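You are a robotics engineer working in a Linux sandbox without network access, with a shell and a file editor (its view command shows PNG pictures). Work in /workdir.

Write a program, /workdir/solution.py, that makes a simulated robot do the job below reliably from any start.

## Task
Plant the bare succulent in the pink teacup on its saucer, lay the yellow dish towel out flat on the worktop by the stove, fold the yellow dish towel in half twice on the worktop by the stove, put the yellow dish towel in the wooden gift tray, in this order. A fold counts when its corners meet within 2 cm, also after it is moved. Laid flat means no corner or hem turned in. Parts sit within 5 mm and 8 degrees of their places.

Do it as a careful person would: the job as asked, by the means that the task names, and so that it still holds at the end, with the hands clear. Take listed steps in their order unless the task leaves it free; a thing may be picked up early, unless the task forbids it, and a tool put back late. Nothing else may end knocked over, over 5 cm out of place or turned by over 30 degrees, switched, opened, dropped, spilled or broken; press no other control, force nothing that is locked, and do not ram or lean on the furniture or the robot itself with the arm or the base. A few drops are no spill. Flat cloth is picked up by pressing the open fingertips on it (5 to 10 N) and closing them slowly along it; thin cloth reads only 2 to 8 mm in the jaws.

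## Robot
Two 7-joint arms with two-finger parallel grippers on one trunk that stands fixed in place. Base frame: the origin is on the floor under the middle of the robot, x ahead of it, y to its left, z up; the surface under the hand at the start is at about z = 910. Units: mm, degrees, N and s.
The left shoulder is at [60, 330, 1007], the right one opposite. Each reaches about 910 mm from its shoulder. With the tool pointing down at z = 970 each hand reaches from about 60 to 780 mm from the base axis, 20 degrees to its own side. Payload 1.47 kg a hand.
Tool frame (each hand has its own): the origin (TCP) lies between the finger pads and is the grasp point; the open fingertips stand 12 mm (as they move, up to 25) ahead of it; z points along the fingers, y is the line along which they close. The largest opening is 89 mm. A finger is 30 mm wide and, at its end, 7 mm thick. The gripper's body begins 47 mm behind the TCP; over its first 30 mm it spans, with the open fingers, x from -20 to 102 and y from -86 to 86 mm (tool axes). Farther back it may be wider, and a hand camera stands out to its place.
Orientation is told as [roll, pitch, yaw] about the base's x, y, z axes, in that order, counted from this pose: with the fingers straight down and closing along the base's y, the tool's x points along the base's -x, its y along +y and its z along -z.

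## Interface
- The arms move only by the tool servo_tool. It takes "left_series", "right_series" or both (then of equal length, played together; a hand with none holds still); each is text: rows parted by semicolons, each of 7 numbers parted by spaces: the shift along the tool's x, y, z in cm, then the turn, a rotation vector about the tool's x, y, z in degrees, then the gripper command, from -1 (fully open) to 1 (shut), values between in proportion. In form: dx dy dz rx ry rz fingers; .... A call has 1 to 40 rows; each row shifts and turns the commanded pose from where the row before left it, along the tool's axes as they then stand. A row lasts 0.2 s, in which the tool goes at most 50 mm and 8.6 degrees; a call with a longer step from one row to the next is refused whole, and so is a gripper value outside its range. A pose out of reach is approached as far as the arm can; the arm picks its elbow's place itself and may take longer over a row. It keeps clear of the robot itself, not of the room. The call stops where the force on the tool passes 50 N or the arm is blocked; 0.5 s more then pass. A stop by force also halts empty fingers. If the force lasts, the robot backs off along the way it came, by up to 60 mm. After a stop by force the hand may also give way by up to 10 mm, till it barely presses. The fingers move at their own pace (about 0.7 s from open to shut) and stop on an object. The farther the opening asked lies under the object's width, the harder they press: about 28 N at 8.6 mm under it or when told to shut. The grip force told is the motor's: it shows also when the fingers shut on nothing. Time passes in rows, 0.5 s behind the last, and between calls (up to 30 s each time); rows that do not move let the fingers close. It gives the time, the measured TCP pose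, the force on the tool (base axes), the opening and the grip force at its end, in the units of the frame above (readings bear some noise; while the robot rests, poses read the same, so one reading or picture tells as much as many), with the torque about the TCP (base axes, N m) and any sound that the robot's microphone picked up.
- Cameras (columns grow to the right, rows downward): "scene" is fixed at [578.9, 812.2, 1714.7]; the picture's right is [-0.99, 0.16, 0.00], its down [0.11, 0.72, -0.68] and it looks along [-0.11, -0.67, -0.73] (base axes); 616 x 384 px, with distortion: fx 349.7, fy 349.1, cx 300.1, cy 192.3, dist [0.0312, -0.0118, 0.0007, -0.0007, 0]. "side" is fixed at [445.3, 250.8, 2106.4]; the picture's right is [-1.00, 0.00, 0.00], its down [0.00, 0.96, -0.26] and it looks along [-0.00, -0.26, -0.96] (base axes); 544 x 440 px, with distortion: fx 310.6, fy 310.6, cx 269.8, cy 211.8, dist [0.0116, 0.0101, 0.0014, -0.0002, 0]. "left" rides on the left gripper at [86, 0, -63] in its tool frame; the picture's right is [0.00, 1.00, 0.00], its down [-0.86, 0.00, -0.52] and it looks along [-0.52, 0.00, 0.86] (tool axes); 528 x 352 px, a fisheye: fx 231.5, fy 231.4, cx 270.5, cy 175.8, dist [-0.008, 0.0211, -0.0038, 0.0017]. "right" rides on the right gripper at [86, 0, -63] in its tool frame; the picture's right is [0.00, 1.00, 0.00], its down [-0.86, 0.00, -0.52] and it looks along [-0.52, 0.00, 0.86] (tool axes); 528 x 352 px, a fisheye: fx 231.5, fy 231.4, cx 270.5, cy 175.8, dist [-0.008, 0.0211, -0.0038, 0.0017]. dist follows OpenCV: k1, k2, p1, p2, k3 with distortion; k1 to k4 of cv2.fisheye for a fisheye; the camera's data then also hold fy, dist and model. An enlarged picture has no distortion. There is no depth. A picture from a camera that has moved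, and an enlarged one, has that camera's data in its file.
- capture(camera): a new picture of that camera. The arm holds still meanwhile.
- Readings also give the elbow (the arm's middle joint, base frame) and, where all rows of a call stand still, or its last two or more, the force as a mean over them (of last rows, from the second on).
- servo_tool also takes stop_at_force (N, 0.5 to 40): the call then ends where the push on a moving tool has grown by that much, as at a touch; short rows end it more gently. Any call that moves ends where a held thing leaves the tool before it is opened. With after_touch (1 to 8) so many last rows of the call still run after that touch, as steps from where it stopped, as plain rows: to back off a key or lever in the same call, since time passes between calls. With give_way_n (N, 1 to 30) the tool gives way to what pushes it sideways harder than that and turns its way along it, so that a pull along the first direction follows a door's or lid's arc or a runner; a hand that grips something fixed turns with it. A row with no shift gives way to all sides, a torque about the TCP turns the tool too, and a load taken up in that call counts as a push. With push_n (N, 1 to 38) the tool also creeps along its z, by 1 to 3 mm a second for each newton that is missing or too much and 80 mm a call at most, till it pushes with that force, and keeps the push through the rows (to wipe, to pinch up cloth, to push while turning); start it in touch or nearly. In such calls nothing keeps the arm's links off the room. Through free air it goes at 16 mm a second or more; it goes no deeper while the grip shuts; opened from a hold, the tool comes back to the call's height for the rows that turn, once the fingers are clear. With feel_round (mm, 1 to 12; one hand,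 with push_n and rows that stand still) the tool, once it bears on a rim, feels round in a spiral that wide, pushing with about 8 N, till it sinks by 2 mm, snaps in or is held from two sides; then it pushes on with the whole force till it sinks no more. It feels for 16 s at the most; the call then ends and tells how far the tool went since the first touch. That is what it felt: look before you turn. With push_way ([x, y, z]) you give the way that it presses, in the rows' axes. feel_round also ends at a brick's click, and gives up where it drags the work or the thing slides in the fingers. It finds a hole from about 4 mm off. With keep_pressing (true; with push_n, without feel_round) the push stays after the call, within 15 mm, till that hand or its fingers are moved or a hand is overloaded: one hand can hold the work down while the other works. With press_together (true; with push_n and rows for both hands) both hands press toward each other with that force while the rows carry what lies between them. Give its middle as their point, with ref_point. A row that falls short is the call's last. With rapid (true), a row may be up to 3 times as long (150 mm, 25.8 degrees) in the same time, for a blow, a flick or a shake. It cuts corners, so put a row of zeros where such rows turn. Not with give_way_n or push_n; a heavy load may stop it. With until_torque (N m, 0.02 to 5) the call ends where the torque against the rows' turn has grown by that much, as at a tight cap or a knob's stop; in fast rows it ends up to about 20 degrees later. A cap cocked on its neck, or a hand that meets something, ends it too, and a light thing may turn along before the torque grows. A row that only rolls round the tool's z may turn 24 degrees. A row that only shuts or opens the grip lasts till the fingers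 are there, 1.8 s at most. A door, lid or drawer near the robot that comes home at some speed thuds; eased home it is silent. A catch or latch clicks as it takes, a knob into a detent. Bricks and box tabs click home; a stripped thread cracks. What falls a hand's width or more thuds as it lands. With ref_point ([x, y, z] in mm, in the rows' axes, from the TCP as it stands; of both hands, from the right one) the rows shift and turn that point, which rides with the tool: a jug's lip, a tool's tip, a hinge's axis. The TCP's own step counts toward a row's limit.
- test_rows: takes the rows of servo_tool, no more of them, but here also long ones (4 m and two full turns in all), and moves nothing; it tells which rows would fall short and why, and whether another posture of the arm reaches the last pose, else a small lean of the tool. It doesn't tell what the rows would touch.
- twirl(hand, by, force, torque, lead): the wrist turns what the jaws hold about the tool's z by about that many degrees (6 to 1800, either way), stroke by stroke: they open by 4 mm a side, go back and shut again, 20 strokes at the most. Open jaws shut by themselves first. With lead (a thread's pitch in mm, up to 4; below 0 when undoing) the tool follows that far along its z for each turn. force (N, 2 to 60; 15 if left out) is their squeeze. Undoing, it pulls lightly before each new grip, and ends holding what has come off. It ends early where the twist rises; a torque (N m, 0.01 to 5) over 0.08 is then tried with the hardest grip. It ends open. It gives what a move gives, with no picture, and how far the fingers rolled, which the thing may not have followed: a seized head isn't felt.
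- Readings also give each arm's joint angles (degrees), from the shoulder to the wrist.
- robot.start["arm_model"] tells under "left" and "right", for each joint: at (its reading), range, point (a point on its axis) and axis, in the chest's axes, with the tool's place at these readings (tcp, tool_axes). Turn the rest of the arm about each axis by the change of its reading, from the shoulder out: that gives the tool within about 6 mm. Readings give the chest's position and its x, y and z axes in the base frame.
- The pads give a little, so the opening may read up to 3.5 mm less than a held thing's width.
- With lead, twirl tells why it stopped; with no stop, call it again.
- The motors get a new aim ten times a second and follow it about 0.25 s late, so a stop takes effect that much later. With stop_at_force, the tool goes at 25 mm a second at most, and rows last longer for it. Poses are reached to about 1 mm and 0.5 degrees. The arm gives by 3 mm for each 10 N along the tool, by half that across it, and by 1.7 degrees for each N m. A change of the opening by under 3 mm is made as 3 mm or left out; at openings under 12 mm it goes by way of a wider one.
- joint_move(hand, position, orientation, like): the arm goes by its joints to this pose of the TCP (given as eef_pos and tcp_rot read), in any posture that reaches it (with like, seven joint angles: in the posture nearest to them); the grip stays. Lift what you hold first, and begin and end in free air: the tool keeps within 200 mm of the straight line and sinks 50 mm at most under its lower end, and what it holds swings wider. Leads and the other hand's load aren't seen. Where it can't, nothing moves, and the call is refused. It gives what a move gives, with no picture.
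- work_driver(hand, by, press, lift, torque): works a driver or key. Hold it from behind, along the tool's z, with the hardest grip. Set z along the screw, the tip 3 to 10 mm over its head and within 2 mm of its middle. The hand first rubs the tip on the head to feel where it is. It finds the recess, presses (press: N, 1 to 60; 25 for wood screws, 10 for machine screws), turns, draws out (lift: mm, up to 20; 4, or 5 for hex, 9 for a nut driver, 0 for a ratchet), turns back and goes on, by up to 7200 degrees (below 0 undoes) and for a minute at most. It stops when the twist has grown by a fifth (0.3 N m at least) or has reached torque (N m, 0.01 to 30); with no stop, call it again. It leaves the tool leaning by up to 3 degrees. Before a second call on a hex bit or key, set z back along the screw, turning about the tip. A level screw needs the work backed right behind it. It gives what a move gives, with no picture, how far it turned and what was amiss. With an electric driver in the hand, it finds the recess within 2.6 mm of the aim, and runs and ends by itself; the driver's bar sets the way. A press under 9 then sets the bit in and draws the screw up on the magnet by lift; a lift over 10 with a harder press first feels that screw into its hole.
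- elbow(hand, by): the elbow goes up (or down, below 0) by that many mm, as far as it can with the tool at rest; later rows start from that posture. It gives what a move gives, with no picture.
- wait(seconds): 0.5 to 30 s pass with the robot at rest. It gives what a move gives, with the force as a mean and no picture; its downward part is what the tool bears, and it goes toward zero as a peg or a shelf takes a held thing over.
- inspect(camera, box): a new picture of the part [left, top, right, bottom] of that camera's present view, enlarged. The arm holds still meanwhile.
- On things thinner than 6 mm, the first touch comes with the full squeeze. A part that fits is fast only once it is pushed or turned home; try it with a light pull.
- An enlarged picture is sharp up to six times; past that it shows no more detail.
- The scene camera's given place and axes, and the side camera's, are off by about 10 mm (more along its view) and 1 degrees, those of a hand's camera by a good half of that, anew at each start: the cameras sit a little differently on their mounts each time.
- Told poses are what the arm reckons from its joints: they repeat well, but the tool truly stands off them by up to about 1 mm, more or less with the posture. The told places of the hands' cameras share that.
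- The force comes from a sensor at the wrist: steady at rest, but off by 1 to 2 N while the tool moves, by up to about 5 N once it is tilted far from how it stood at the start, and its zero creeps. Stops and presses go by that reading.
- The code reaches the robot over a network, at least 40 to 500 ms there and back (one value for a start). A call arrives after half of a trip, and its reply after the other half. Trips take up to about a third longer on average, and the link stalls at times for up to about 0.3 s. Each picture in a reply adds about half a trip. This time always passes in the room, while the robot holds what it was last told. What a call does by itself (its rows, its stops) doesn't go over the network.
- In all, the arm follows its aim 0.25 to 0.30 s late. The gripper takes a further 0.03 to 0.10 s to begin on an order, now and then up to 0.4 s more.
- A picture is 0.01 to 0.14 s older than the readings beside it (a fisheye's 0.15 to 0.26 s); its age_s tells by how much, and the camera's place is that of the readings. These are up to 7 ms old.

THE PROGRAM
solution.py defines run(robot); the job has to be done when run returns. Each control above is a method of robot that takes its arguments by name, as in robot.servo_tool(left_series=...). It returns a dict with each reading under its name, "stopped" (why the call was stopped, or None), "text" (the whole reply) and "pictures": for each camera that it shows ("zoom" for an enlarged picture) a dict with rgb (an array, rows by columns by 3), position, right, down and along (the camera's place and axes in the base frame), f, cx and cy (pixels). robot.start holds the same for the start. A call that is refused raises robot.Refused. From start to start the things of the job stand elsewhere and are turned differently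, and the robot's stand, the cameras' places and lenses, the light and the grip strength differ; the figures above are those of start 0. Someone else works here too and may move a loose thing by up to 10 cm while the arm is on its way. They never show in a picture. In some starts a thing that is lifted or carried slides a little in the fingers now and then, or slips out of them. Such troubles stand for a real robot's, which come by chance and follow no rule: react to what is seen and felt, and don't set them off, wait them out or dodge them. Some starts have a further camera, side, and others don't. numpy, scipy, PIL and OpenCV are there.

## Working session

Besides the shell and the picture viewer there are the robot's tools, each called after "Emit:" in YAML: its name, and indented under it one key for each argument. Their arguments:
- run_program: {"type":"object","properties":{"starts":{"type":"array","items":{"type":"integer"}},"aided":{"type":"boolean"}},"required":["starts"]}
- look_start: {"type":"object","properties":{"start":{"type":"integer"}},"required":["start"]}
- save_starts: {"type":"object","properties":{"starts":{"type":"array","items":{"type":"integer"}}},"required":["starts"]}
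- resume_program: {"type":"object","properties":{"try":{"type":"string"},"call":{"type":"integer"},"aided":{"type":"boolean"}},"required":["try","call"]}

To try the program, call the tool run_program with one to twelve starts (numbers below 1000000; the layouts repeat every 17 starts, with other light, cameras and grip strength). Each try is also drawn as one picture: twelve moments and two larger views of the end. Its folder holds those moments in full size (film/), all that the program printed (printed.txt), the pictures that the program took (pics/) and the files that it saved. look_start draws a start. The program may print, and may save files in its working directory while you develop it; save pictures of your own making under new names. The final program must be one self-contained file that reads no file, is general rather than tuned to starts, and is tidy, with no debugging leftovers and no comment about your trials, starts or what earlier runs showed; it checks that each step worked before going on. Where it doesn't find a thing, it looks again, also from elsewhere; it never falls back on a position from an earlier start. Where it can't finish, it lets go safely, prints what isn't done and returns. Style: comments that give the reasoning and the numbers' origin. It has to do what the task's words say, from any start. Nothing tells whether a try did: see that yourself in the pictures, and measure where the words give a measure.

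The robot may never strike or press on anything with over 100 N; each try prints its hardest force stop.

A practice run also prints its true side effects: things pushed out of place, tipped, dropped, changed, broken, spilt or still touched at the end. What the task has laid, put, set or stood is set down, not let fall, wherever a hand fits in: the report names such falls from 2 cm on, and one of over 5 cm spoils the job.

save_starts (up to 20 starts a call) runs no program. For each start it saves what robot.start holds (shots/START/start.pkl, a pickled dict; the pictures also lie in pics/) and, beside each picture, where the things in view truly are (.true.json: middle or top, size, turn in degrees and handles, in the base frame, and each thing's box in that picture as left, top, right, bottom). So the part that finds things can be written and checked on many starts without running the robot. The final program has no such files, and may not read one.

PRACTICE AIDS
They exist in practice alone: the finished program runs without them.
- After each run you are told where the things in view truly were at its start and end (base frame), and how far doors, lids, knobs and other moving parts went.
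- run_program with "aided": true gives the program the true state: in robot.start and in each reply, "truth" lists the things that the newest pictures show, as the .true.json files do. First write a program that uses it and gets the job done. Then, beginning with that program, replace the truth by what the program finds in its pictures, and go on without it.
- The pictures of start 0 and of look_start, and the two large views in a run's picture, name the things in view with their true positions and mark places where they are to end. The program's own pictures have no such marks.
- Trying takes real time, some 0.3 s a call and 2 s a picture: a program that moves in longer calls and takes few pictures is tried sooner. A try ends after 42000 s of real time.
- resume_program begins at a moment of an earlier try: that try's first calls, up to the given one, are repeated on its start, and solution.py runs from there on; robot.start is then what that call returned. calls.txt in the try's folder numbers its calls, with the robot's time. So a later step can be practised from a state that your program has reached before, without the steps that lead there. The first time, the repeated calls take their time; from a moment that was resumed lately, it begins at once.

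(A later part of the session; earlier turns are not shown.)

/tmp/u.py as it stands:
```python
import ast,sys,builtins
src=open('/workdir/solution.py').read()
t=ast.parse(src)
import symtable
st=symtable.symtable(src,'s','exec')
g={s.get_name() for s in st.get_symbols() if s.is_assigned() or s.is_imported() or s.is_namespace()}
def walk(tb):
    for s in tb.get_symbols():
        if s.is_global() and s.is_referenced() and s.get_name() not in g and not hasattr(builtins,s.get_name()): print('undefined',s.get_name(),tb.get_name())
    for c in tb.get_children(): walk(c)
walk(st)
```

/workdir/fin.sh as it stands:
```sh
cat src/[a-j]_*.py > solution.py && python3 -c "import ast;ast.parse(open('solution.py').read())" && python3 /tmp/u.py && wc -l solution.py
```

```bash
cd /workdir && sh fin.sh && wc -l solution.py && cat src/e43.py && grep -h LIFT runs/071_start*/log.txt
```

```text
1814 solution.py
1814 solution.py

def crease():
    t=TRUTH['yellow dish towel']; C=corners(); K=np.array(t['corners'])
    return t,C,K
def main(robot):
    job=Job(robot); a=job.arms; CAP[0]=1900
    job.plant(); job.clear_lane(); F=job.towel
    def ready():
        F.lay_flat(); F.overhang(); F.take_hem()
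    persist(ready,F.put_down)
    length,x,sense=LONG,F.front+92,1
    free,rise=length-DEPTH,length/2-DEPTH
    rng=np.random.default_rng(int(abs(robot.start['left_eef_pos'][0]*10+robot.start['right_eef_pos'][1]*100)))
    lifts=list(rng.permutation([5,15,25,35,45,55]))+list(rng.permutation([15,25,35,45]))+[30]
    for n,lift in enumerate(lifts):
        F.comb(free,60)
        F.through(F.hem((F.front-43+0.5*free,0),0.55*free,20),F.hem((x+0.8*free,0),0.3*free,20),speed=140)
        F.through(F.hem((x+sense*(length/2+15),0),rise-15,5*sense),speed=140)
        ends=F.corners(x,sense)+(sense*(DEPTH+3),0)
        C=corners(); order=np.argsort(C[:,2]); ly=sorted(order[:2],key=lambda k:-C[k,1]); up=sorted(order[2:],key=lambda k:-C[k,1]); B=C.copy()
        end,skew=ends.mean(0)-(0,STAGGER),heading(ends[0]-ends[1])-90
        u=sense*way(skew)
        F.through(*[F.hem(end+to_go*u,z,lean*sense,skew) for to_go,z,lean in ((rise-lift/2,rise+lift/2,5),(30,30+lift,35),(0,15,45))],speed=100)
        if n==len(lifts)-1:
            F.lay_hem(end,15,45,skew,45); F.xy=end+(length/4-25)*u; F.measure(230); F.has_folds(1)
        for h in HANDS: v=job.eyes.snap(h); KEEP.append((f'lay{n}_{lift}{h}',h,v.picture,np.array([200,-200]),(301,401),1.0,dict(TRUTH),False,TABLE+2))
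        t,C,K=crease(); K=K[np.argsort(-K[:,0])[:2]]; K=K[np.argsort(-K[:,1])]
        log('LIFT',lift,'crease',K[:,0]-C[ly,0],'z',K[:,2]-910,'drag',C[ly,0]-B[ly,0],'gap',C[up,0]-C[ly,0],'top',t['top_z']-910,'mid',t['centre'][0]-C[ly,0].mean(),'skew',round(skew,1))
        if n<len(lifts)-1: F.through(F.hem(end+100*u,170,20),F.hem(end+60*u,400,20),speed=150)
run=wrapped(main)
#264 t470 LIFT 35 crease [222. 224.] z [1. 1.] drag [-1.  0.] gap [3. 6.] top 35.0 mid 107.0 skew -3.5
#275 t491 LIFT 55 crease [223. 223.] z [1. 1.] drag [0. 0.] gap [5. 7.] top 32.0 mid 106.5 skew -3.4
#286 t511 LIFT 5 crease [223. 223.] z [2. 1.] drag [-2. -1.] gap [6. 7.] top 33.0 mid 107.5 skew -3.4
#297 t532 LIFT 45 crease [221. 225.] z [2. 1.] drag [0. 0.] gap [4. 6.] top 32.0 mid 107.0 skew -3.0
#308 t551 LIFT 25 crease [223. 224.] z [2. 1.] drag [-2.  0.] gap [6. 7.] top 33.0 mid 108.0 skew -3.8
#319 t570 LIFT 15 crease [223. 224.] z [2. 1.] drag [-3. -1.] gap [7. 9.] top 34.0 mid 108.0 skew -3.4
#330 t590 LIFT 35 crease [221. 224.] z [1. 1.] drag [0. 0.] gap [5. 8.] top 33.0 mid 107.0 skew -3.8
#341 t609 LIFT 15 crease [222. 224.] z [2. 1.] drag [-1. -1.] gap [6. 8.] top 32.0 mid 108.0 skew -3.6
#352 t631 LIFT 25 crease [223. 225.] z [2. 1.] drag [-2. -1.] gap [6. 7.] top 33.0 mid 107.5 skew -3.1
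#363 t650 LIFT 45 crease [220. 225.] z [1. 1.] drag [-1.  0.] gap [4. 7.] top 34.0 mid 107.0 skew -3.2
#380 t681 LIFT 30 crease [222. 225.] z [2. 1.] drag [-2.  0.] gap [-5.  2.] top 10.0 mid 107.0 skew -4.0
#245 t407 LIFT 55 crease [225. 228.] z [5. 1.] drag [ 5. -5.] gap [ 8. 12.] top 30.0 mid 109.0 skew 2.2
#256 t426 LIFT 25 crease [227. 228.] z [2. 1.] drag [ 5. -7.] gap [ 8. 13.] top 33.0 mid 110.0 skew 1.8
#267 t447 LIFT 45 crease [226. 227.] z [2. 1.] drag [ 5. -7.] gap [ 8. 11.] top 33.0 mid 109.0 skew 2.3
#278 t468 LIFT 5 crease [226. 229.] z [2. 1.] drag [ -2. -14.] gap [13. 19.] top 32.0 mid 113.0 skew 2.4
#289 t490 LIFT 15 crease [228. 228.] z [2. 1.] drag [  2. -12.] gap [10. 17.] top 32.0 mid 112.0 skew 2.1
#300 t511 LIFT 35 crease [226. 227.] z [1. 1.] drag [ 6. -8.] gap [ 6. 12.] top 33.0 mid 110.0 skew 2.2
#311 t532 LIFT 15 crease [228. 228.] z [2. 1.] drag [  2. -12.] gap [10. 16.] top 32.0 mid 112.0 skew 1.8
#322 t554 LIFT 45 crease [226. 227.] z [1. 1.] drag [ 6. -7.] gap [ 5. 13.] top 33.0 mid 109.5 skew 1.9
#333 t575 LIFT 35 crease [226. 227.] z [1. 1.] drag [ 5. -8.] gap [ 6. 13.] top 33.0 mid 110.5 skew 1.6
#344 t596 LIFT 25 crease [227. 227.] z [1. 1.] drag [ 6. -8.] gap [ 5. 12.] top 33.0 mid 109.5 skew 2.1
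#360 t624 LIFT 30 crease [227. 228.] z [1. 1.] drag [ 7. -9.] gap [-1.  3.] top 8.0 mid 110.5 skew 2.2
#224 t387 LIFT 25 crease [226. 228.] z [2. 1.] drag [  1. -14.] gap [ 7. 19.] top 30.0 mid 111.5 skew 2.7
#235 t408 LIFT 45 crease [223. 226.] z [1. 1.] drag [ 3. -5.] gap [2. 9.] top 32.0 mid 108.0 skew 3.6
#246 t429 LIFT 35 crease [224. 227.] z [1. 1.] drag [ 2. -5.] gap [ 3. 10.] top 29.0 mid 108.5 skew 3.3
#257 t449 LIFT 5 crease [224. 228.] z [2. 1.] drag [ -1. -13.] gap [ 5. 18.] top 31.0 mid 111.5 skew 3.2
#268 t469 LIFT 55 crease [221. 226.] z [10.  1.] drag [ 3. -4.] gap [1. 8.] top 32.0 mid 107.0 skew 3.4
#279 t489 LIFT 15 crease [224. 228.] z [2. 1.] drag [ 0. -7.] gap [ 1. 13.] top 31.0 mid 109.5 skew 3.2
#290 t508 LIFT 15 crease [224. 227.] z [2. 1.] drag [ 1. -7.] gap [ 2. 13.] top 31.0 mid 109.0 skew 3.2
#301 t529 LIFT 35 crease [222. 227.] z [1. 1.] drag [ 1. -4.] gap [0. 9.] top 30.0 mid 108.0 skew 3.8
#312 t549 LIFT 45 crease [222. 226.] z [8. 1.] drag [ 0. -4.] gap [2. 8.] top 31.0 mid 107.0 skew 3.8
#323 t569 LIFT 25 crease [221. 226.] z [1. 1.] drag [ 1. -4.] gap [-1.  9.] top 30.0 mid 107.5 skew 3.1
#341 t600 LIFT 30 crease [224. 226.] z [10.  1.] drag [-2. -5.] gap [-4.  1.] top 10.0 mid 108.5 skew 3.1
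#266 t463 LIFT 35 crease [224. 227.] z [1. 1.] drag [ 3. -5.] gap [ 4. 15.] top 30.0 mid 109.5 skew 1.4
#277 t484 LIFT 5 crease [228. 227.] z [1. 1.] drag [  1. -10.] gap [ 8. 19.] top 30.0 mid 113.0 skew 1.6
#288 t504 LIFT 45 crease [225. 226.] z [1. 1.] drag [ 4. -5.] gap [ 6. 14.] top 31.0 mid 110.0 skew 2.1
#299 t524 LIFT 15 crease [227. 226.] z [1. 1.] drag [ 2. -9.] gap [ 6. 16.] top 31.0 mid 111.5 skew 2.4
#310 t545 LIFT 25 crease [228. 226.] z [1. 1.] drag [ 3. -7.] gap [ 6. 14.] top 32.0 mid 111.5 skew 2.0
#321 t563 LIFT 55 crease [224. 226.] z [1. 1.] drag [ 5. -6.] gap [ 5. 14.] top 32.0 mid 109.0 skew 2.3
#332 t583 LIFT 15 crease [228. 226.] z [1. 1.] drag [  3. -10.] gap [ 7. 18.] top 29.0 mid 113.0 skew 2.4
#343 t603 LIFT 25 crease [229. 226.] z [1. 1.] drag [ 4. -9.] gap [ 7. 17.] top 31.0 mid 113.0 skew 2.2
#354 t622 LIFT 35 crease [225. 226.] z [1. 1.] drag [ 5. -6.] gap [ 5. 13.] top 30.0 mid 110.0 skew 2.4
#365 t642 LIFT 45 crease [224. 226.] z [1. 1.] drag [ 5. -5.] gap [ 5. 13.] top 31.0 mid 109.5 skew 1.7
#383 t672 LIFT 30 crease [228. 226.] z [1. 1.] drag [ 5. -9.] gap [ 2. 12.] top 16.0 mid 113.0 skew 2.4
#210 t387 LIFT 15 crease [226. 226.] z [2. 1.] drag [ 4. -6.] gap [ 3. 10.] top 30.0 mid 110.5 skew -1.4
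#221 t408 LIFT 35 crease [218. 226.] z [18.  1.] drag [ 4. -4.] gap [4. 8.] top 30.0 mid 108.0 skew -1.1
#232 t429 LIFT 45 crease [207. 224.] z [2. 1.] drag [ 6. -4.] gap [2. 6.] top 29.0 mid 105.0 skew -1.6
#243 t451 LIFT 25 crease [219. 226.] z [17.  1.] drag [ 4. -4.] gap [3. 5.] top 30.0 mid 107.5 skew -1.4
#254 t473 LIFT 55 crease [212. 224.] z [20.  1.] drag [ 3. -4.] gap [4. 4.] top 30.0 mid 106.5 skew -1.3
#265 t495 LIFT 5 crease [225. 225.] z [8. 1.] drag [ 2. -5.] gap [5. 6.] top 30.0 mid 109.5 skew -1.1
#276 t519 LIFT 45 crease [213. 225.] z [20.  1.] drag [ 2. -3.] gap [4. 5.] top 31.0 mid 107.0 skew -1.1
#287 t540 LIFT 35 crease [215. 225.] z [20.  1.] drag [ 2. -4.] gap [5. 4.] top 30.0 mid 107.0 skew -1.3
#298 t563 LIFT 15 crease [223. 225.] z [14.  1.] drag [ 2. -5.] gap [4. 6.] top 30.0 mid 108.5 skew -1.4
#309 t584 LIFT 25 crease [224. 225.] z [9. 1.] drag [ 2. -2.] gap [6. 5.] top 31.0 mid 108.5 skew -2.1
#325 t615 LIFT 30 crease [221. 224.] z [15.  1.] drag [ 2. -2.] gap [-5. -2.] top 15.0 mid 107.0 skew -1.4
#206 t430 LIFT 55 crease [209. 209.] z [ 2. 20.] drag [ 3. -4.] gap [5. 3.] top 32.0 mid 103.0 skew -0.7
#217 t454 LIFT 45 crease [209. 219.] z [ 2. 16.] drag [ 2. -4.] gap [3. 3.] top 33.0 mid 105.5 skew -0.9
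#228 t480 LIFT 5 crease [217. 225.] z [18.  2.] drag [ 1. -9.] gap [4. 8.] top 33.0 mid 107.5 skew -0.9
#239 t504 LIFT 15 crease [220. 224.] z [16.  2.] drag [ 1. -7.] gap [5. 7.] top 31.0 mid 108.0 skew -1.6
#250 t530 LIFT 25 crease [218. 222.] z [19.  7.] drag [ 1. -4.] gap [5. 5.] top 31.0 mid 107.0 skew -1.0
#261 t556 LIFT 35 crease [212. 221.] z [21. 11.] drag [ 1. -6.] gap [5. 5.] top 32.0 mid 106.5 skew -1.2
#272 t580 LIFT 15 crease [221. 224.] z [16.  1.] drag [ 1. -8.] gap [5. 7.] top 32.0 mid 108.5 skew -1.1
#283 t605 LIFT 35 crease [216. 223.] z [19.  2.] drag [ 2. -6.] gap [3. 6.] top 32.0 mid 107.5 skew -1.2
#294 t631 LIFT 45 crease [213. 219.] z [20. 14.] drag [ 1. -4.] gap [4. 3.] top 32.0 mid 107.0 skew -1.1
#305 t655 LIFT 25 crease [218. 224.] z [18.  2.] drag [ 1. -5.] gap [4. 6.] top 32.0 mid 107.5 skew -1.2
#321 t687 LIFT 30 crease [211. 222.] z [20. 11.] drag [ 1. -5.] gap [-8. -4.] top 20.0 mid 106.5 skew -1.2
#236 t390 LIFT 55 crease [209. 224.] z [2. 3.] drag [ 7. -7.] gap [-2. 10.] top 31.0 mid 103.5 skew 0.9
#247 t410 LIFT 15 crease [211. 227.] z [20.  1.] drag [ 5. -9.] gap [-2. 12.] top 30.0 mid 108.0 skew 0.8
#258 t428 LIFT 25 crease [213. 226.] z [19.  1.] drag [  6. -10.] gap [ 0. 13.] top 31.0 mid 108.5 skew 0.3
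#269 t447 LIFT 45 crease [209. 222.] z [1. 9.] drag [ 5. -7.] gap [1. 9.] top 30.0 mid 103.5 skew 0.3
#280 t467 LIFT 5 crease [211. 226.] z [19.  1.] drag [ 4. -8.] gap [-1. 11.] top 30.0 mid 108.0 skew 0.3
#291 t486 LIFT 35 crease [209. 226.] z [1. 1.] drag [ 6. -7.] gap [-1.  9.] top 30.0 mid 105.5 skew 0.4
#302 t504 LIFT 35 crease [209. 226.] z [1. 1.] drag [ 5. -6.] gap [-2. 10.] top 30.0 mid 104.5 skew 0.4
#313 t522 LIFT 15 crease [212. 225.] z [19.  1.] drag [ 5. -6.] gap [-1. 11.] top 29.0 mid 108.0 skew -0.1
#324 t540 LIFT 25 crease [209. 226.] z [1. 1.] drag [  6. -10.] gap [-3.  9.] top 32.0 mid 106.5 skew 0.0
#335 t558 LIFT 45 crease [208. 216.] z [ 1. 17.] drag [ 5. -5.] gap [1. 6.] top 32.0 mid 100.0 skew -0.2
#351 t585 LIFT 30 crease [210. 226.] z [1. 1.] drag [ 5. -7.] gap [-12.   2.] top 20.0 mid 106.5 skew 0.7
#328 t580 LIFT 5 crease [232. 239.] z [1. 1.] drag [-26. -27.] gap [29. 35.] top 29.0 mid 121.0 skew -0.5
#339 t600 LIFT 15 crease [222. 226.] z [2. 1.] drag [ 0. -2.] gap [ 4. 13.] top 30.0 mid 109.5 skew -0.5
#350 t619 LIFT 25 crease [222. 227.] z [2. 1.] drag [0. 0.] gap [ 3. 11.] top 29.0 mid 109.0 skew -0.2
#361 t638 LIFT 45 crease [220. 227.] z [1. 1.] drag [0. 0.] gap [ 2. 10.] top 29.0 mid 106.5 skew -0.5
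#372 t658 LIFT 35 crease [220. 228.] z [1. 1.] drag [0. 0.] gap [ 2. 11.] top 30.0 mid 106.5 skew -0.3
#383 t677 LIFT 55 crease [220. 226.] z [1. 1.] drag [0. 1.] gap [4. 9.] top 28.0 mid 106.0 skew -0.7
#394 t696 LIFT 35 crease [220. 226.] z [1. 1.] drag [0. 1.] gap [ 2. 11.] top 29.0 mid 106.0 skew -0.7
#405 t717 LIFT 25 crease [221. 228.] z [2. 1.] drag [0. 0.] gap [ 1. 10.] top 30.0 mid 107.5 skew -0.7
#416 t738 LIFT 45 crease [220. 226.] z [1. 2.] drag [0. 0.] gap [1. 9.] top 30.0 mid 106.0 skew -0.7
#427 t760 LIFT 15 crease [222. 227.] z [2. 1.] drag [0. 0.] gap [1. 8.] top 27.0 mid 107.5 skew -0.5
#443 t788 LIFT 30 crease [223. 228.] z [2. 1.] drag [-2.  0.] gap [-2.  6.] top 13.0 mid 109.0 skew -0.4
```

```bash
cd /workdir && ls src && wc -l src/[a-j]_*.py && grep -n "LIFT" src/[a-j]_*.py && cat src/i_*.py
```

```text
a_motion.py
b_view.py
c_eyes.py
cal3.py
cal49.py
cal6.py
d_cloth.py
e1.py
e10.py
e11.py
e12.py
e13.py
e14.py
e15.py
e16.py
e17.py
e18.py
e19.py
e2.py
e20.py
e21.py
e22.py
e23.py
e24.py
e25.py
e26.py
e27.py
e28.py
e29.py
e3.py
e30.py
e31.py
e32.py
e33.py
e34.py
e35.py
e36.py
e37.py
e38.py
e39.py
e4.py
e40.py
e41.py
e42.py
e43.py
e5.py
e6.py
e7.py
e8.py
e9.py
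e_things.py
f_towel.py
g_fold.py
h_plant.py
i_tray.py
j_main.py
p1.py
x_debug.py
x_exp.py
xlib.py
y_dev.py
z_hooks.py
  268 src/a_motion.py
  124 src/b_view.py
   84 src/c_eyes.py
  140 src/d_cloth.py
  131 src/e_things.py
  285 src/f_towel.py
  314 src/g_fold.py
  321 src/h_plant.py
   60 src/i_tray.py
   87 src/j_main.py
 1814 total
src/g_fold.py:7:LIFT = 45.0      # of a fold's path over the line along which limp cloth would hang plumb
src/g_fold.py:282:                       ((rise - LIFT / 2, rise + LIFT / 2, 5), (30, 30 + LIFT, 35), (0, 15, 45))], speed=100)


LOADING = np.array([470.0, 225.0]), 0.0  # the tray's place and heading at which both hands reach in


class Tray(Thing):
    """The gift tray. The left hand slides it by the middle of its right wall."""

    def __init__(self, arms, eyes, views):
        super().__init__("gift tray", wood, 40, (160, 125))
        self.arms, self.eyes = arms, eyes
        find(eyes, self, views)
        self.look()
        self.home = self.xy, self.heading

    def look(self):
        for _ in range(3):
            guess = self.xy
            self.arms.travel({"left": vantage("left", at(guess, TABLE + 40), INWARD["left"], 430)})
            if not self.spot(self.eyes, [self.eyes.snap("left")], Sheet.around(guess, 330, 2.0)):
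                find(self.eyes, self)
            if dist(self.xy, guess) < 40:
                break

    def on_rim(self, xy, degrees, height, width):
        """The fingertips at this height on both sides of the right wall, which is 7 mm thick."""
        return Pose(at(xy + 121 * way(degrees - 90), TABLE + height + tips_ahead(width)), 180 + degrees, width=width)

    def slide_to(self, xy, degrees):
        arms = self.arms

        def there():
            self.look()
            return dist(self.xy, xy) < 12 and abs(self.heading - degrees) < 5

        def slide():
            here = lambda height, width: self.on_rim(self.xy, self.heading, height, width)
            if not (arms.travel({"left": here(52, 36)}) and arms.move({"left": here(22, 36)}, stop_at_force=4)):
                raise Again("the fingers did not get over the tray's wall")
            arms.move({"left": [here(22, width) for width in (18, 0, 0)]})
            if not 4 < arms.opening("left") < 14:
                raise Again("the tray's wall is not in the jaws")
            arms.move({"left": self.on_rim(xy, degrees, 22, 0)}, speed=100)
            self.xy = arms.place("left")[:2] + 121 * way(arms.aim["left"].yaw - 90)
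            let_go()

        def let_go():
            pose = arms.aim["left"].but(width=26)
            arms.move({"left": [pose] * 3 + [pose.shifted(70 * UP)]}, speed=120)

        persist(slide, let_go, there, tries=4)

    def make_room(self, lane):
        """The towel needs the worktop up to half its length from its lane, and the left hand,
        which lays down the end of its diagonal, up to y = 350 in front of x = 420."""
        self.look()
        edge = lane + LONG / 2
        needed = np.array([(x, y) for x in range(200, 801, 20) for y in np.linspace(edge, 350 if x < 421 else edge, 8)])
        if self.outside(needed - self.xy, self.heading).min() < 0:
            self.slide_to(np.array([635.0, max(edge + 140, self.home[0][1])]), 0.0)
```

```bash
cd /workdir && cat src/z_hooks.py && cat t45.py && cat mk.sh fin.sh
```

```text
# ---- development hooks
import time, pickle, sys, traceback, os
from PIL import Image
np.set_printoptions(precision=1, suppress=True, linewidth=200)
class Cap(BaseException): pass
CAP=[900]; TRUTH={}; NCALL=[0]; G={}; KEEP=[]; LOGF=open('log.txt','w'); T0=time.time(); BRIEF=[]
def log(*a):
    print(f"#{NCALL[0]} t{G['a'].now['clock']:.0f}",*a,file=LOGF,flush=True)
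def brief(s): BRIEF.append(s); log('>>',s)
_call=Arms.call
def _dcall(self,name,**k):
    if self.now['clock']>CAP[0]: raise Cap()
    r=_call(self,name,**k); NCALL[0]+=1
    if name=='joint_move': log('JM',k['hand'],G.get('j',{}).get(k['hand']),'>',r[k['hand']+'_joint angles'],'off',np.array(r[k['hand']+'_eef_pos'])-k['position'])
    if 'left_joint angles' in r: G['j']={h:r[h+'_joint angles'] for h in HANDS}
    for th in r.get('truth',[]) or []: TRUTH[th['name']]=th
    st=r.get('stopped')
    if st and ('stop_at_force' not in k or 'left the tool' in st): log('STOP',sys._getframe(2).f_code.co_name,st[:150])
    snd=[l for l in r['text'].split('\n') if 'sound' in l.lower() or 'thud' in l.lower()]
    if snd: log('SOUND',snd[0][:100])
    return r
Arms.call=_dcall
_ainit=Arms.__init__
def _dinit(self,robot):
    _ainit(self,robot); G['a']=self
    for th in robot.start.get('truth',[]) or []: TRUTH[th['name']]=th
Arms.__init__=_dinit
_move=Arms.move
def _dmove(self,goals,*r,**k):
    ok=_move(self,goals,*r,**k)
    if not ok and not self.now['stopped']:
        g={h:(v[-1] if isinstance(v,list) else v) for h,v in goals.items()}
        log('SHORT',[f.name for f in traceback.extract_stack()[-6:-1]],{h:(v.p,round(v.yaw),v.lean,'at',self.place(h),round(self.aim[h].yaw),self.now[h+'_joint angles']) for h,v in g.items()}); BRIEF.append('short!')
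    return ok
Arms.move=_dmove
_einit=Eyes.__init__
def _deinit(self,arms): _einit(self,arms); G['e']=self
Eyes.__init__=_deinit
def corners():
    t=TRUTH.get('yellow dish towel'); return None if t is None else np.array(t['own_corners'])
def towel_truth():
    C=corners()
    if C is None: return ''
    t=TRUTH['yellow dish towel']
    return 'T '+' '.join(','.join(str(int(v)) for v in c-[0,0,910]) for c in C)+f" open {t['lies_open']} top {int(t['top_z']-910)} d "+' '.join(str(int(dist(C[i],C[j]))) for i,j in((0,1),(1,2),(2,3),(3,0),(0,2),(1,3)))
_cinit=Cloth.__init__
def _dcloth(self,eyes,view,sheet,level=TABLE+2):
    _cinit(self,eyes,view,sheet,level)
    f=sys._getframe(1)
    while f.f_code.co_name in('look','overview','measure','<genexpr>','<listcomp>','corners','w'): f=f.f_back
    tag=f.f_code.co_name.replace('take_','')+('U' if sheet.upright else '')
    rgb,_=view.lay_out(sheet,level); im=np.ascontiguousarray(rgb.copy()); im[~self.seen]//=3
    px=lambda p: tuple(int(round(v)) for v in ((np.array(p[:2])-sheet.low)/sheet.step)[::-1])
    for p in self.ring[::3]: cv2.circle(im,px(p),0,(255,0,0),-1)
    for t in self.tips():
        for h in t.hems: cv2.line(im,px(t.xy),px(t.xy+25*way(h)),(0,0,255),1)
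    if corners() is not None:
        for i,p in enumerate(corners()):
            if sheet.upright: p=[p[0],p[2]]
            cv2.circle(im,px(p),4,(0,255,255),1); cv2.putText(im,str(i),px(np.array(p[:2])+[0,8]),0,.5,(0,255,255))
    Image.fromarray(np.rot90(im) if sheet.upright else im).save(f'c{NCALL[0]:04d}_{tag}.jpg',quality=88)
    KEEP.append((f'{NCALL[0]}{tag}',view.hand,view.picture,sheet.low,sheet.shape,sheet.step,dict(TRUTH),sheet.upright,level))
Cloth.__init__=_dcloth
def hook(cls,name,after):
    f=getattr(cls,name)
    def w(self,*r,**k):
        v=f(self,*r,**k); s=after(self,v,*r)
        if s: log(name,s)
        return v
    setattr(cls,name,w)
NAMES={'saucer':'small pink saucer','teacup':'pink teacup','succulent':'bare succulent','gift tray':'tray'}
def true_xy(name):
    t=TRUTH.get(NAMES.get(name))
    if t is None: return None
    c=np.array((t.get('centre') or t.get('top'))[:2])
    return c-9*way(t['yaw']) if name=='teacup' else c
hook(Thing,'fit',lambda s,v,*r:G.update(score=v[0]))
hook(Planter,'cup_stands',lambda s,v:f"{v} {s.cup.xy} h{s.cup.heading:.0f} saucer {s.saucer.xy} {TRUTH.get('pink teacup')}")
hook(Planter,'stand_up',lambda s,v,*r:brief('standup'))
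hook(Planter,'slide_saucer',lambda s,v,*r:brief('slide'))
hook(Planter,'plant_stands',lambda s,v:brief('LIES') or f"{s.plant.xy} {s.plant.heading} {TRUTH.get('bare succulent')}" if not v else '')
hook(Thing,'spot',lambda s,v,*r:f"{s.name} {G['score']:.2f} {s.xy} "+(f"err {s.xy-true_xy(s.name)}" if v and true_xy(s.name) is not None else str(v)))
hook(Planter,'choose_grip',lambda s,v,th,goal,*r:f"{th.name} {v} to {goal}")
hook(Arms,'touch',lambda s,v,h,*r:f"{s.place(h)} {v} {s.force(h)}" if sys._getframe(2).f_code.co_name in('bring','let_go') else '')
_bring=Planter.bring
def bring(self,th,*r):
    log('grip',self.arms.opening('right'),self.arms.now['right_grip_force'],self.arms.aim['right'].width); return _bring(self,th,*r)
Planter.bring=bring
hook(Planter,'cup_seated',lambda s,v:f"{v} {s.cup.xy-s.saucer.xy} {s.cup.foot}")
def _planted(s,v,*r):
    if v: brief('planted'+(' %.1f %.1f tilt %d %d'%(dist(true_xy('teacup'),true_xy('saucer')),dist(true_xy('teacup'),true_xy('succulent')),TRUTH['pink teacup']['tilt'],TRUTH['bare succulent']['tilt']) if TRUTH else ''))
    return f"{v} {s.plant.xy-s.saucer.xy}"
hook(Planter,'planted',_planted)
hook(Unfolder,'pinch',lambda s,v,h,p:f"{h} {p.xy} y{s.arms.aim[h].yaw:.0f} w{p.width:.0f}>{s.arms.opening(h)} {v}")
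hook(Unfolder,'take_tip',lambda s,v,*r:f"angle {v.angle:.0f}" if v else 'none')
hook(Unfolder,'trail',lambda s,v,*r:f"{v[0]} length {v[1]:.0f} "+towel_truth())
hook(Unfolder,'tauten',lambda s,v,*r:brief(f"s{v:.0f}"))
hook(Cloth,'weave',lambda s,v,xy,r:f"{np.array(xy)} {v:.0f}")
hook(Folder,'measure',lambda s,v,*r:f"{v.sides} hems {[int(dist(*h)) for h in v.hems]} X{int(v.crosswise)} sl{v.slant:.0f} flaw {v.flaw:.1f} area {s.cloth.area/LONG/SHORT:.2f} "+towel_truth())
hook(Folder,'is_flat',lambda s,v:brief(f"{'FLAT' if v else 'no'}:{s.patch.flaw:.0f}"+(f"/{TRUTH['yellow dish towel']['lies_open']}" if TRUTH else '')) if s.cloth.area>.6*LONG*SHORT else '')
hook(Folder,'corners',lambda s,v,*r:f"{v.ravel()} "+towel_truth())
def _hem(s,v):
    if TRUTH: s.arms.call('capture',camera='left')
    return f"depth [0 0] span {s.span:.0f} w {[s.arms.opening(h) for h in HANDS]} F {[s.arms.force(h) for h in HANDS]} "+towel_truth()
hook(Folder,'take_hem',_hem)
def gaps():
    C=corners()
    if C is None: return ''
    return '/'.join(str(int(dist(C[i],C[j]))) for i,j in((1,2),(3,0),(0,1),(2,3),(0,2),(1,3)) if dist(C[i],C[j])<120)
hook(Folder,'has_folds',lambda s,v,n,*r:brief(f"f{n}{'ok' if v else 'BAD'}({np.sort(s.patch.sides)[1]:.0f},{s.patch.sides.max():.0f},{s.patch.flaw:.0f})[{gaps()}]"))
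hook(Folder,'press_down',lambda s,v,*r:brief('PRESS'))
hook(Folder,'lies',lambda s,v,h,c:brief(f'lies{h[0]}{c[0]:.0f}:{int(v)}') or towel_truth())
hook(Folder,'put_in',lambda s,v,*r:brief('in'))
hook(Folder,'turn_folded',lambda s,v,L:gaps())
hook(Folder,'turn_open',lambda s,v,L:brief(f'TURN{L}'))
hook(Folder,'lay_again',lambda s,v:brief('relay'+'X'*int(s.patch.crosswise)))
_ginit=Again.__init__
def _dagain(self,*r):
    _ginit(self,*r); brief('AGAIN('+sys._getframe(2).f_code.co_name+':'+str(r[0])[:45]+')')
Again.__init__=_dagain
def wrapped(main):
    def run(robot):
        try: main(robot)
        except Cap: BRIEF.append('CAP')
        except Exception: traceback.print_exc(file=sys.stdout)
        if 'e' in G: pickle.dump((KEEP,G['e'].mount,G['e'].cast),open('views.pkl','wb'))
        print(' '.join(BRIEF),f"end[{gaps()}] t{G['a'].now['clock']:.0f} rt{time.time()-T0:.0f}")
    return run
run=wrapped(run)
def resumed(robot,cal):
    a=Arms(robot); e=Eyes(a); e.mount,e.cast=cal; return a,e,Folder(a,e)
import glob,re,sys
import numpy as np
np.set_printoptions(precision=0,suppress=True,linewidth=200,formatter={'float':lambda v:f'{v:4.0f}'})
def T(l): return np.array([[float(x) for x in c.split(',')] for c in re.search(r' T (.*?) open',l).group(1).split()])
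R=[]
for d in sorted(glob.glob('runs/*/log.txt')):
    if int(d[5:8])<int(sys.argv[1]): continue
    L=[l for l in open(d) if ' T ' in l or 'f1ok' in l or 'f1BAD' in l]
    for i,l in enumerate(L):
        if ('>> f1' in l) and i>2 and ' corners ' in L[i-2] and 'measure' in L[i-1]:
            m=np.array([float(x) for x in L[i-2].split('[')[1].split(']')[0].split()]).reshape(2,2)
            B,A=T(L[i-2]),T(L[i-1])
            order=np.argsort(B[:,2]); ly=sorted(order[:2],key=lambda k:-B[k,1]); up=sorted(order[2:],key=lambda k:-B[k,1])
            row=np.r_[(m-B[ly,:2]).ravel(),(A[ly,:2]-B[ly,:2]).ravel(),(A[up,:2]-B[ly,:2]).ravel(),(A[up,:2]-A[ly,:2]).ravel(),B[ly,2],B[ly[0],1]-B[ly[1],1],B[up[0],1]-B[up[1],1],B[up,0]-523]
            R.append(row); print(f'{d[5:-8]:12}','seen',row[:4],'drag',row[4:8],'laid',row[8:12],'gap',row[12:16],'z',row[16:18],'w',row[18:20],'held',row[20:],re.search(r'top (\d+)',L[i-1]).group(1))
R=np.array(R); print(np.round(R.mean(0),1).tolist()); print(np.round(R.std(0),1).tolist())
cat src/[a-j]_*.py src/z_hooks.py "$@" > solution.py && python3 -c "import ast;ast.parse(open('solution.py').read())"
cat src/[a-j]_*.py > solution.py && python3 -c "import ast;ast.parse(open('solution.py').read())" && python3 /tmp/u.py && wc -l solution.py
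```

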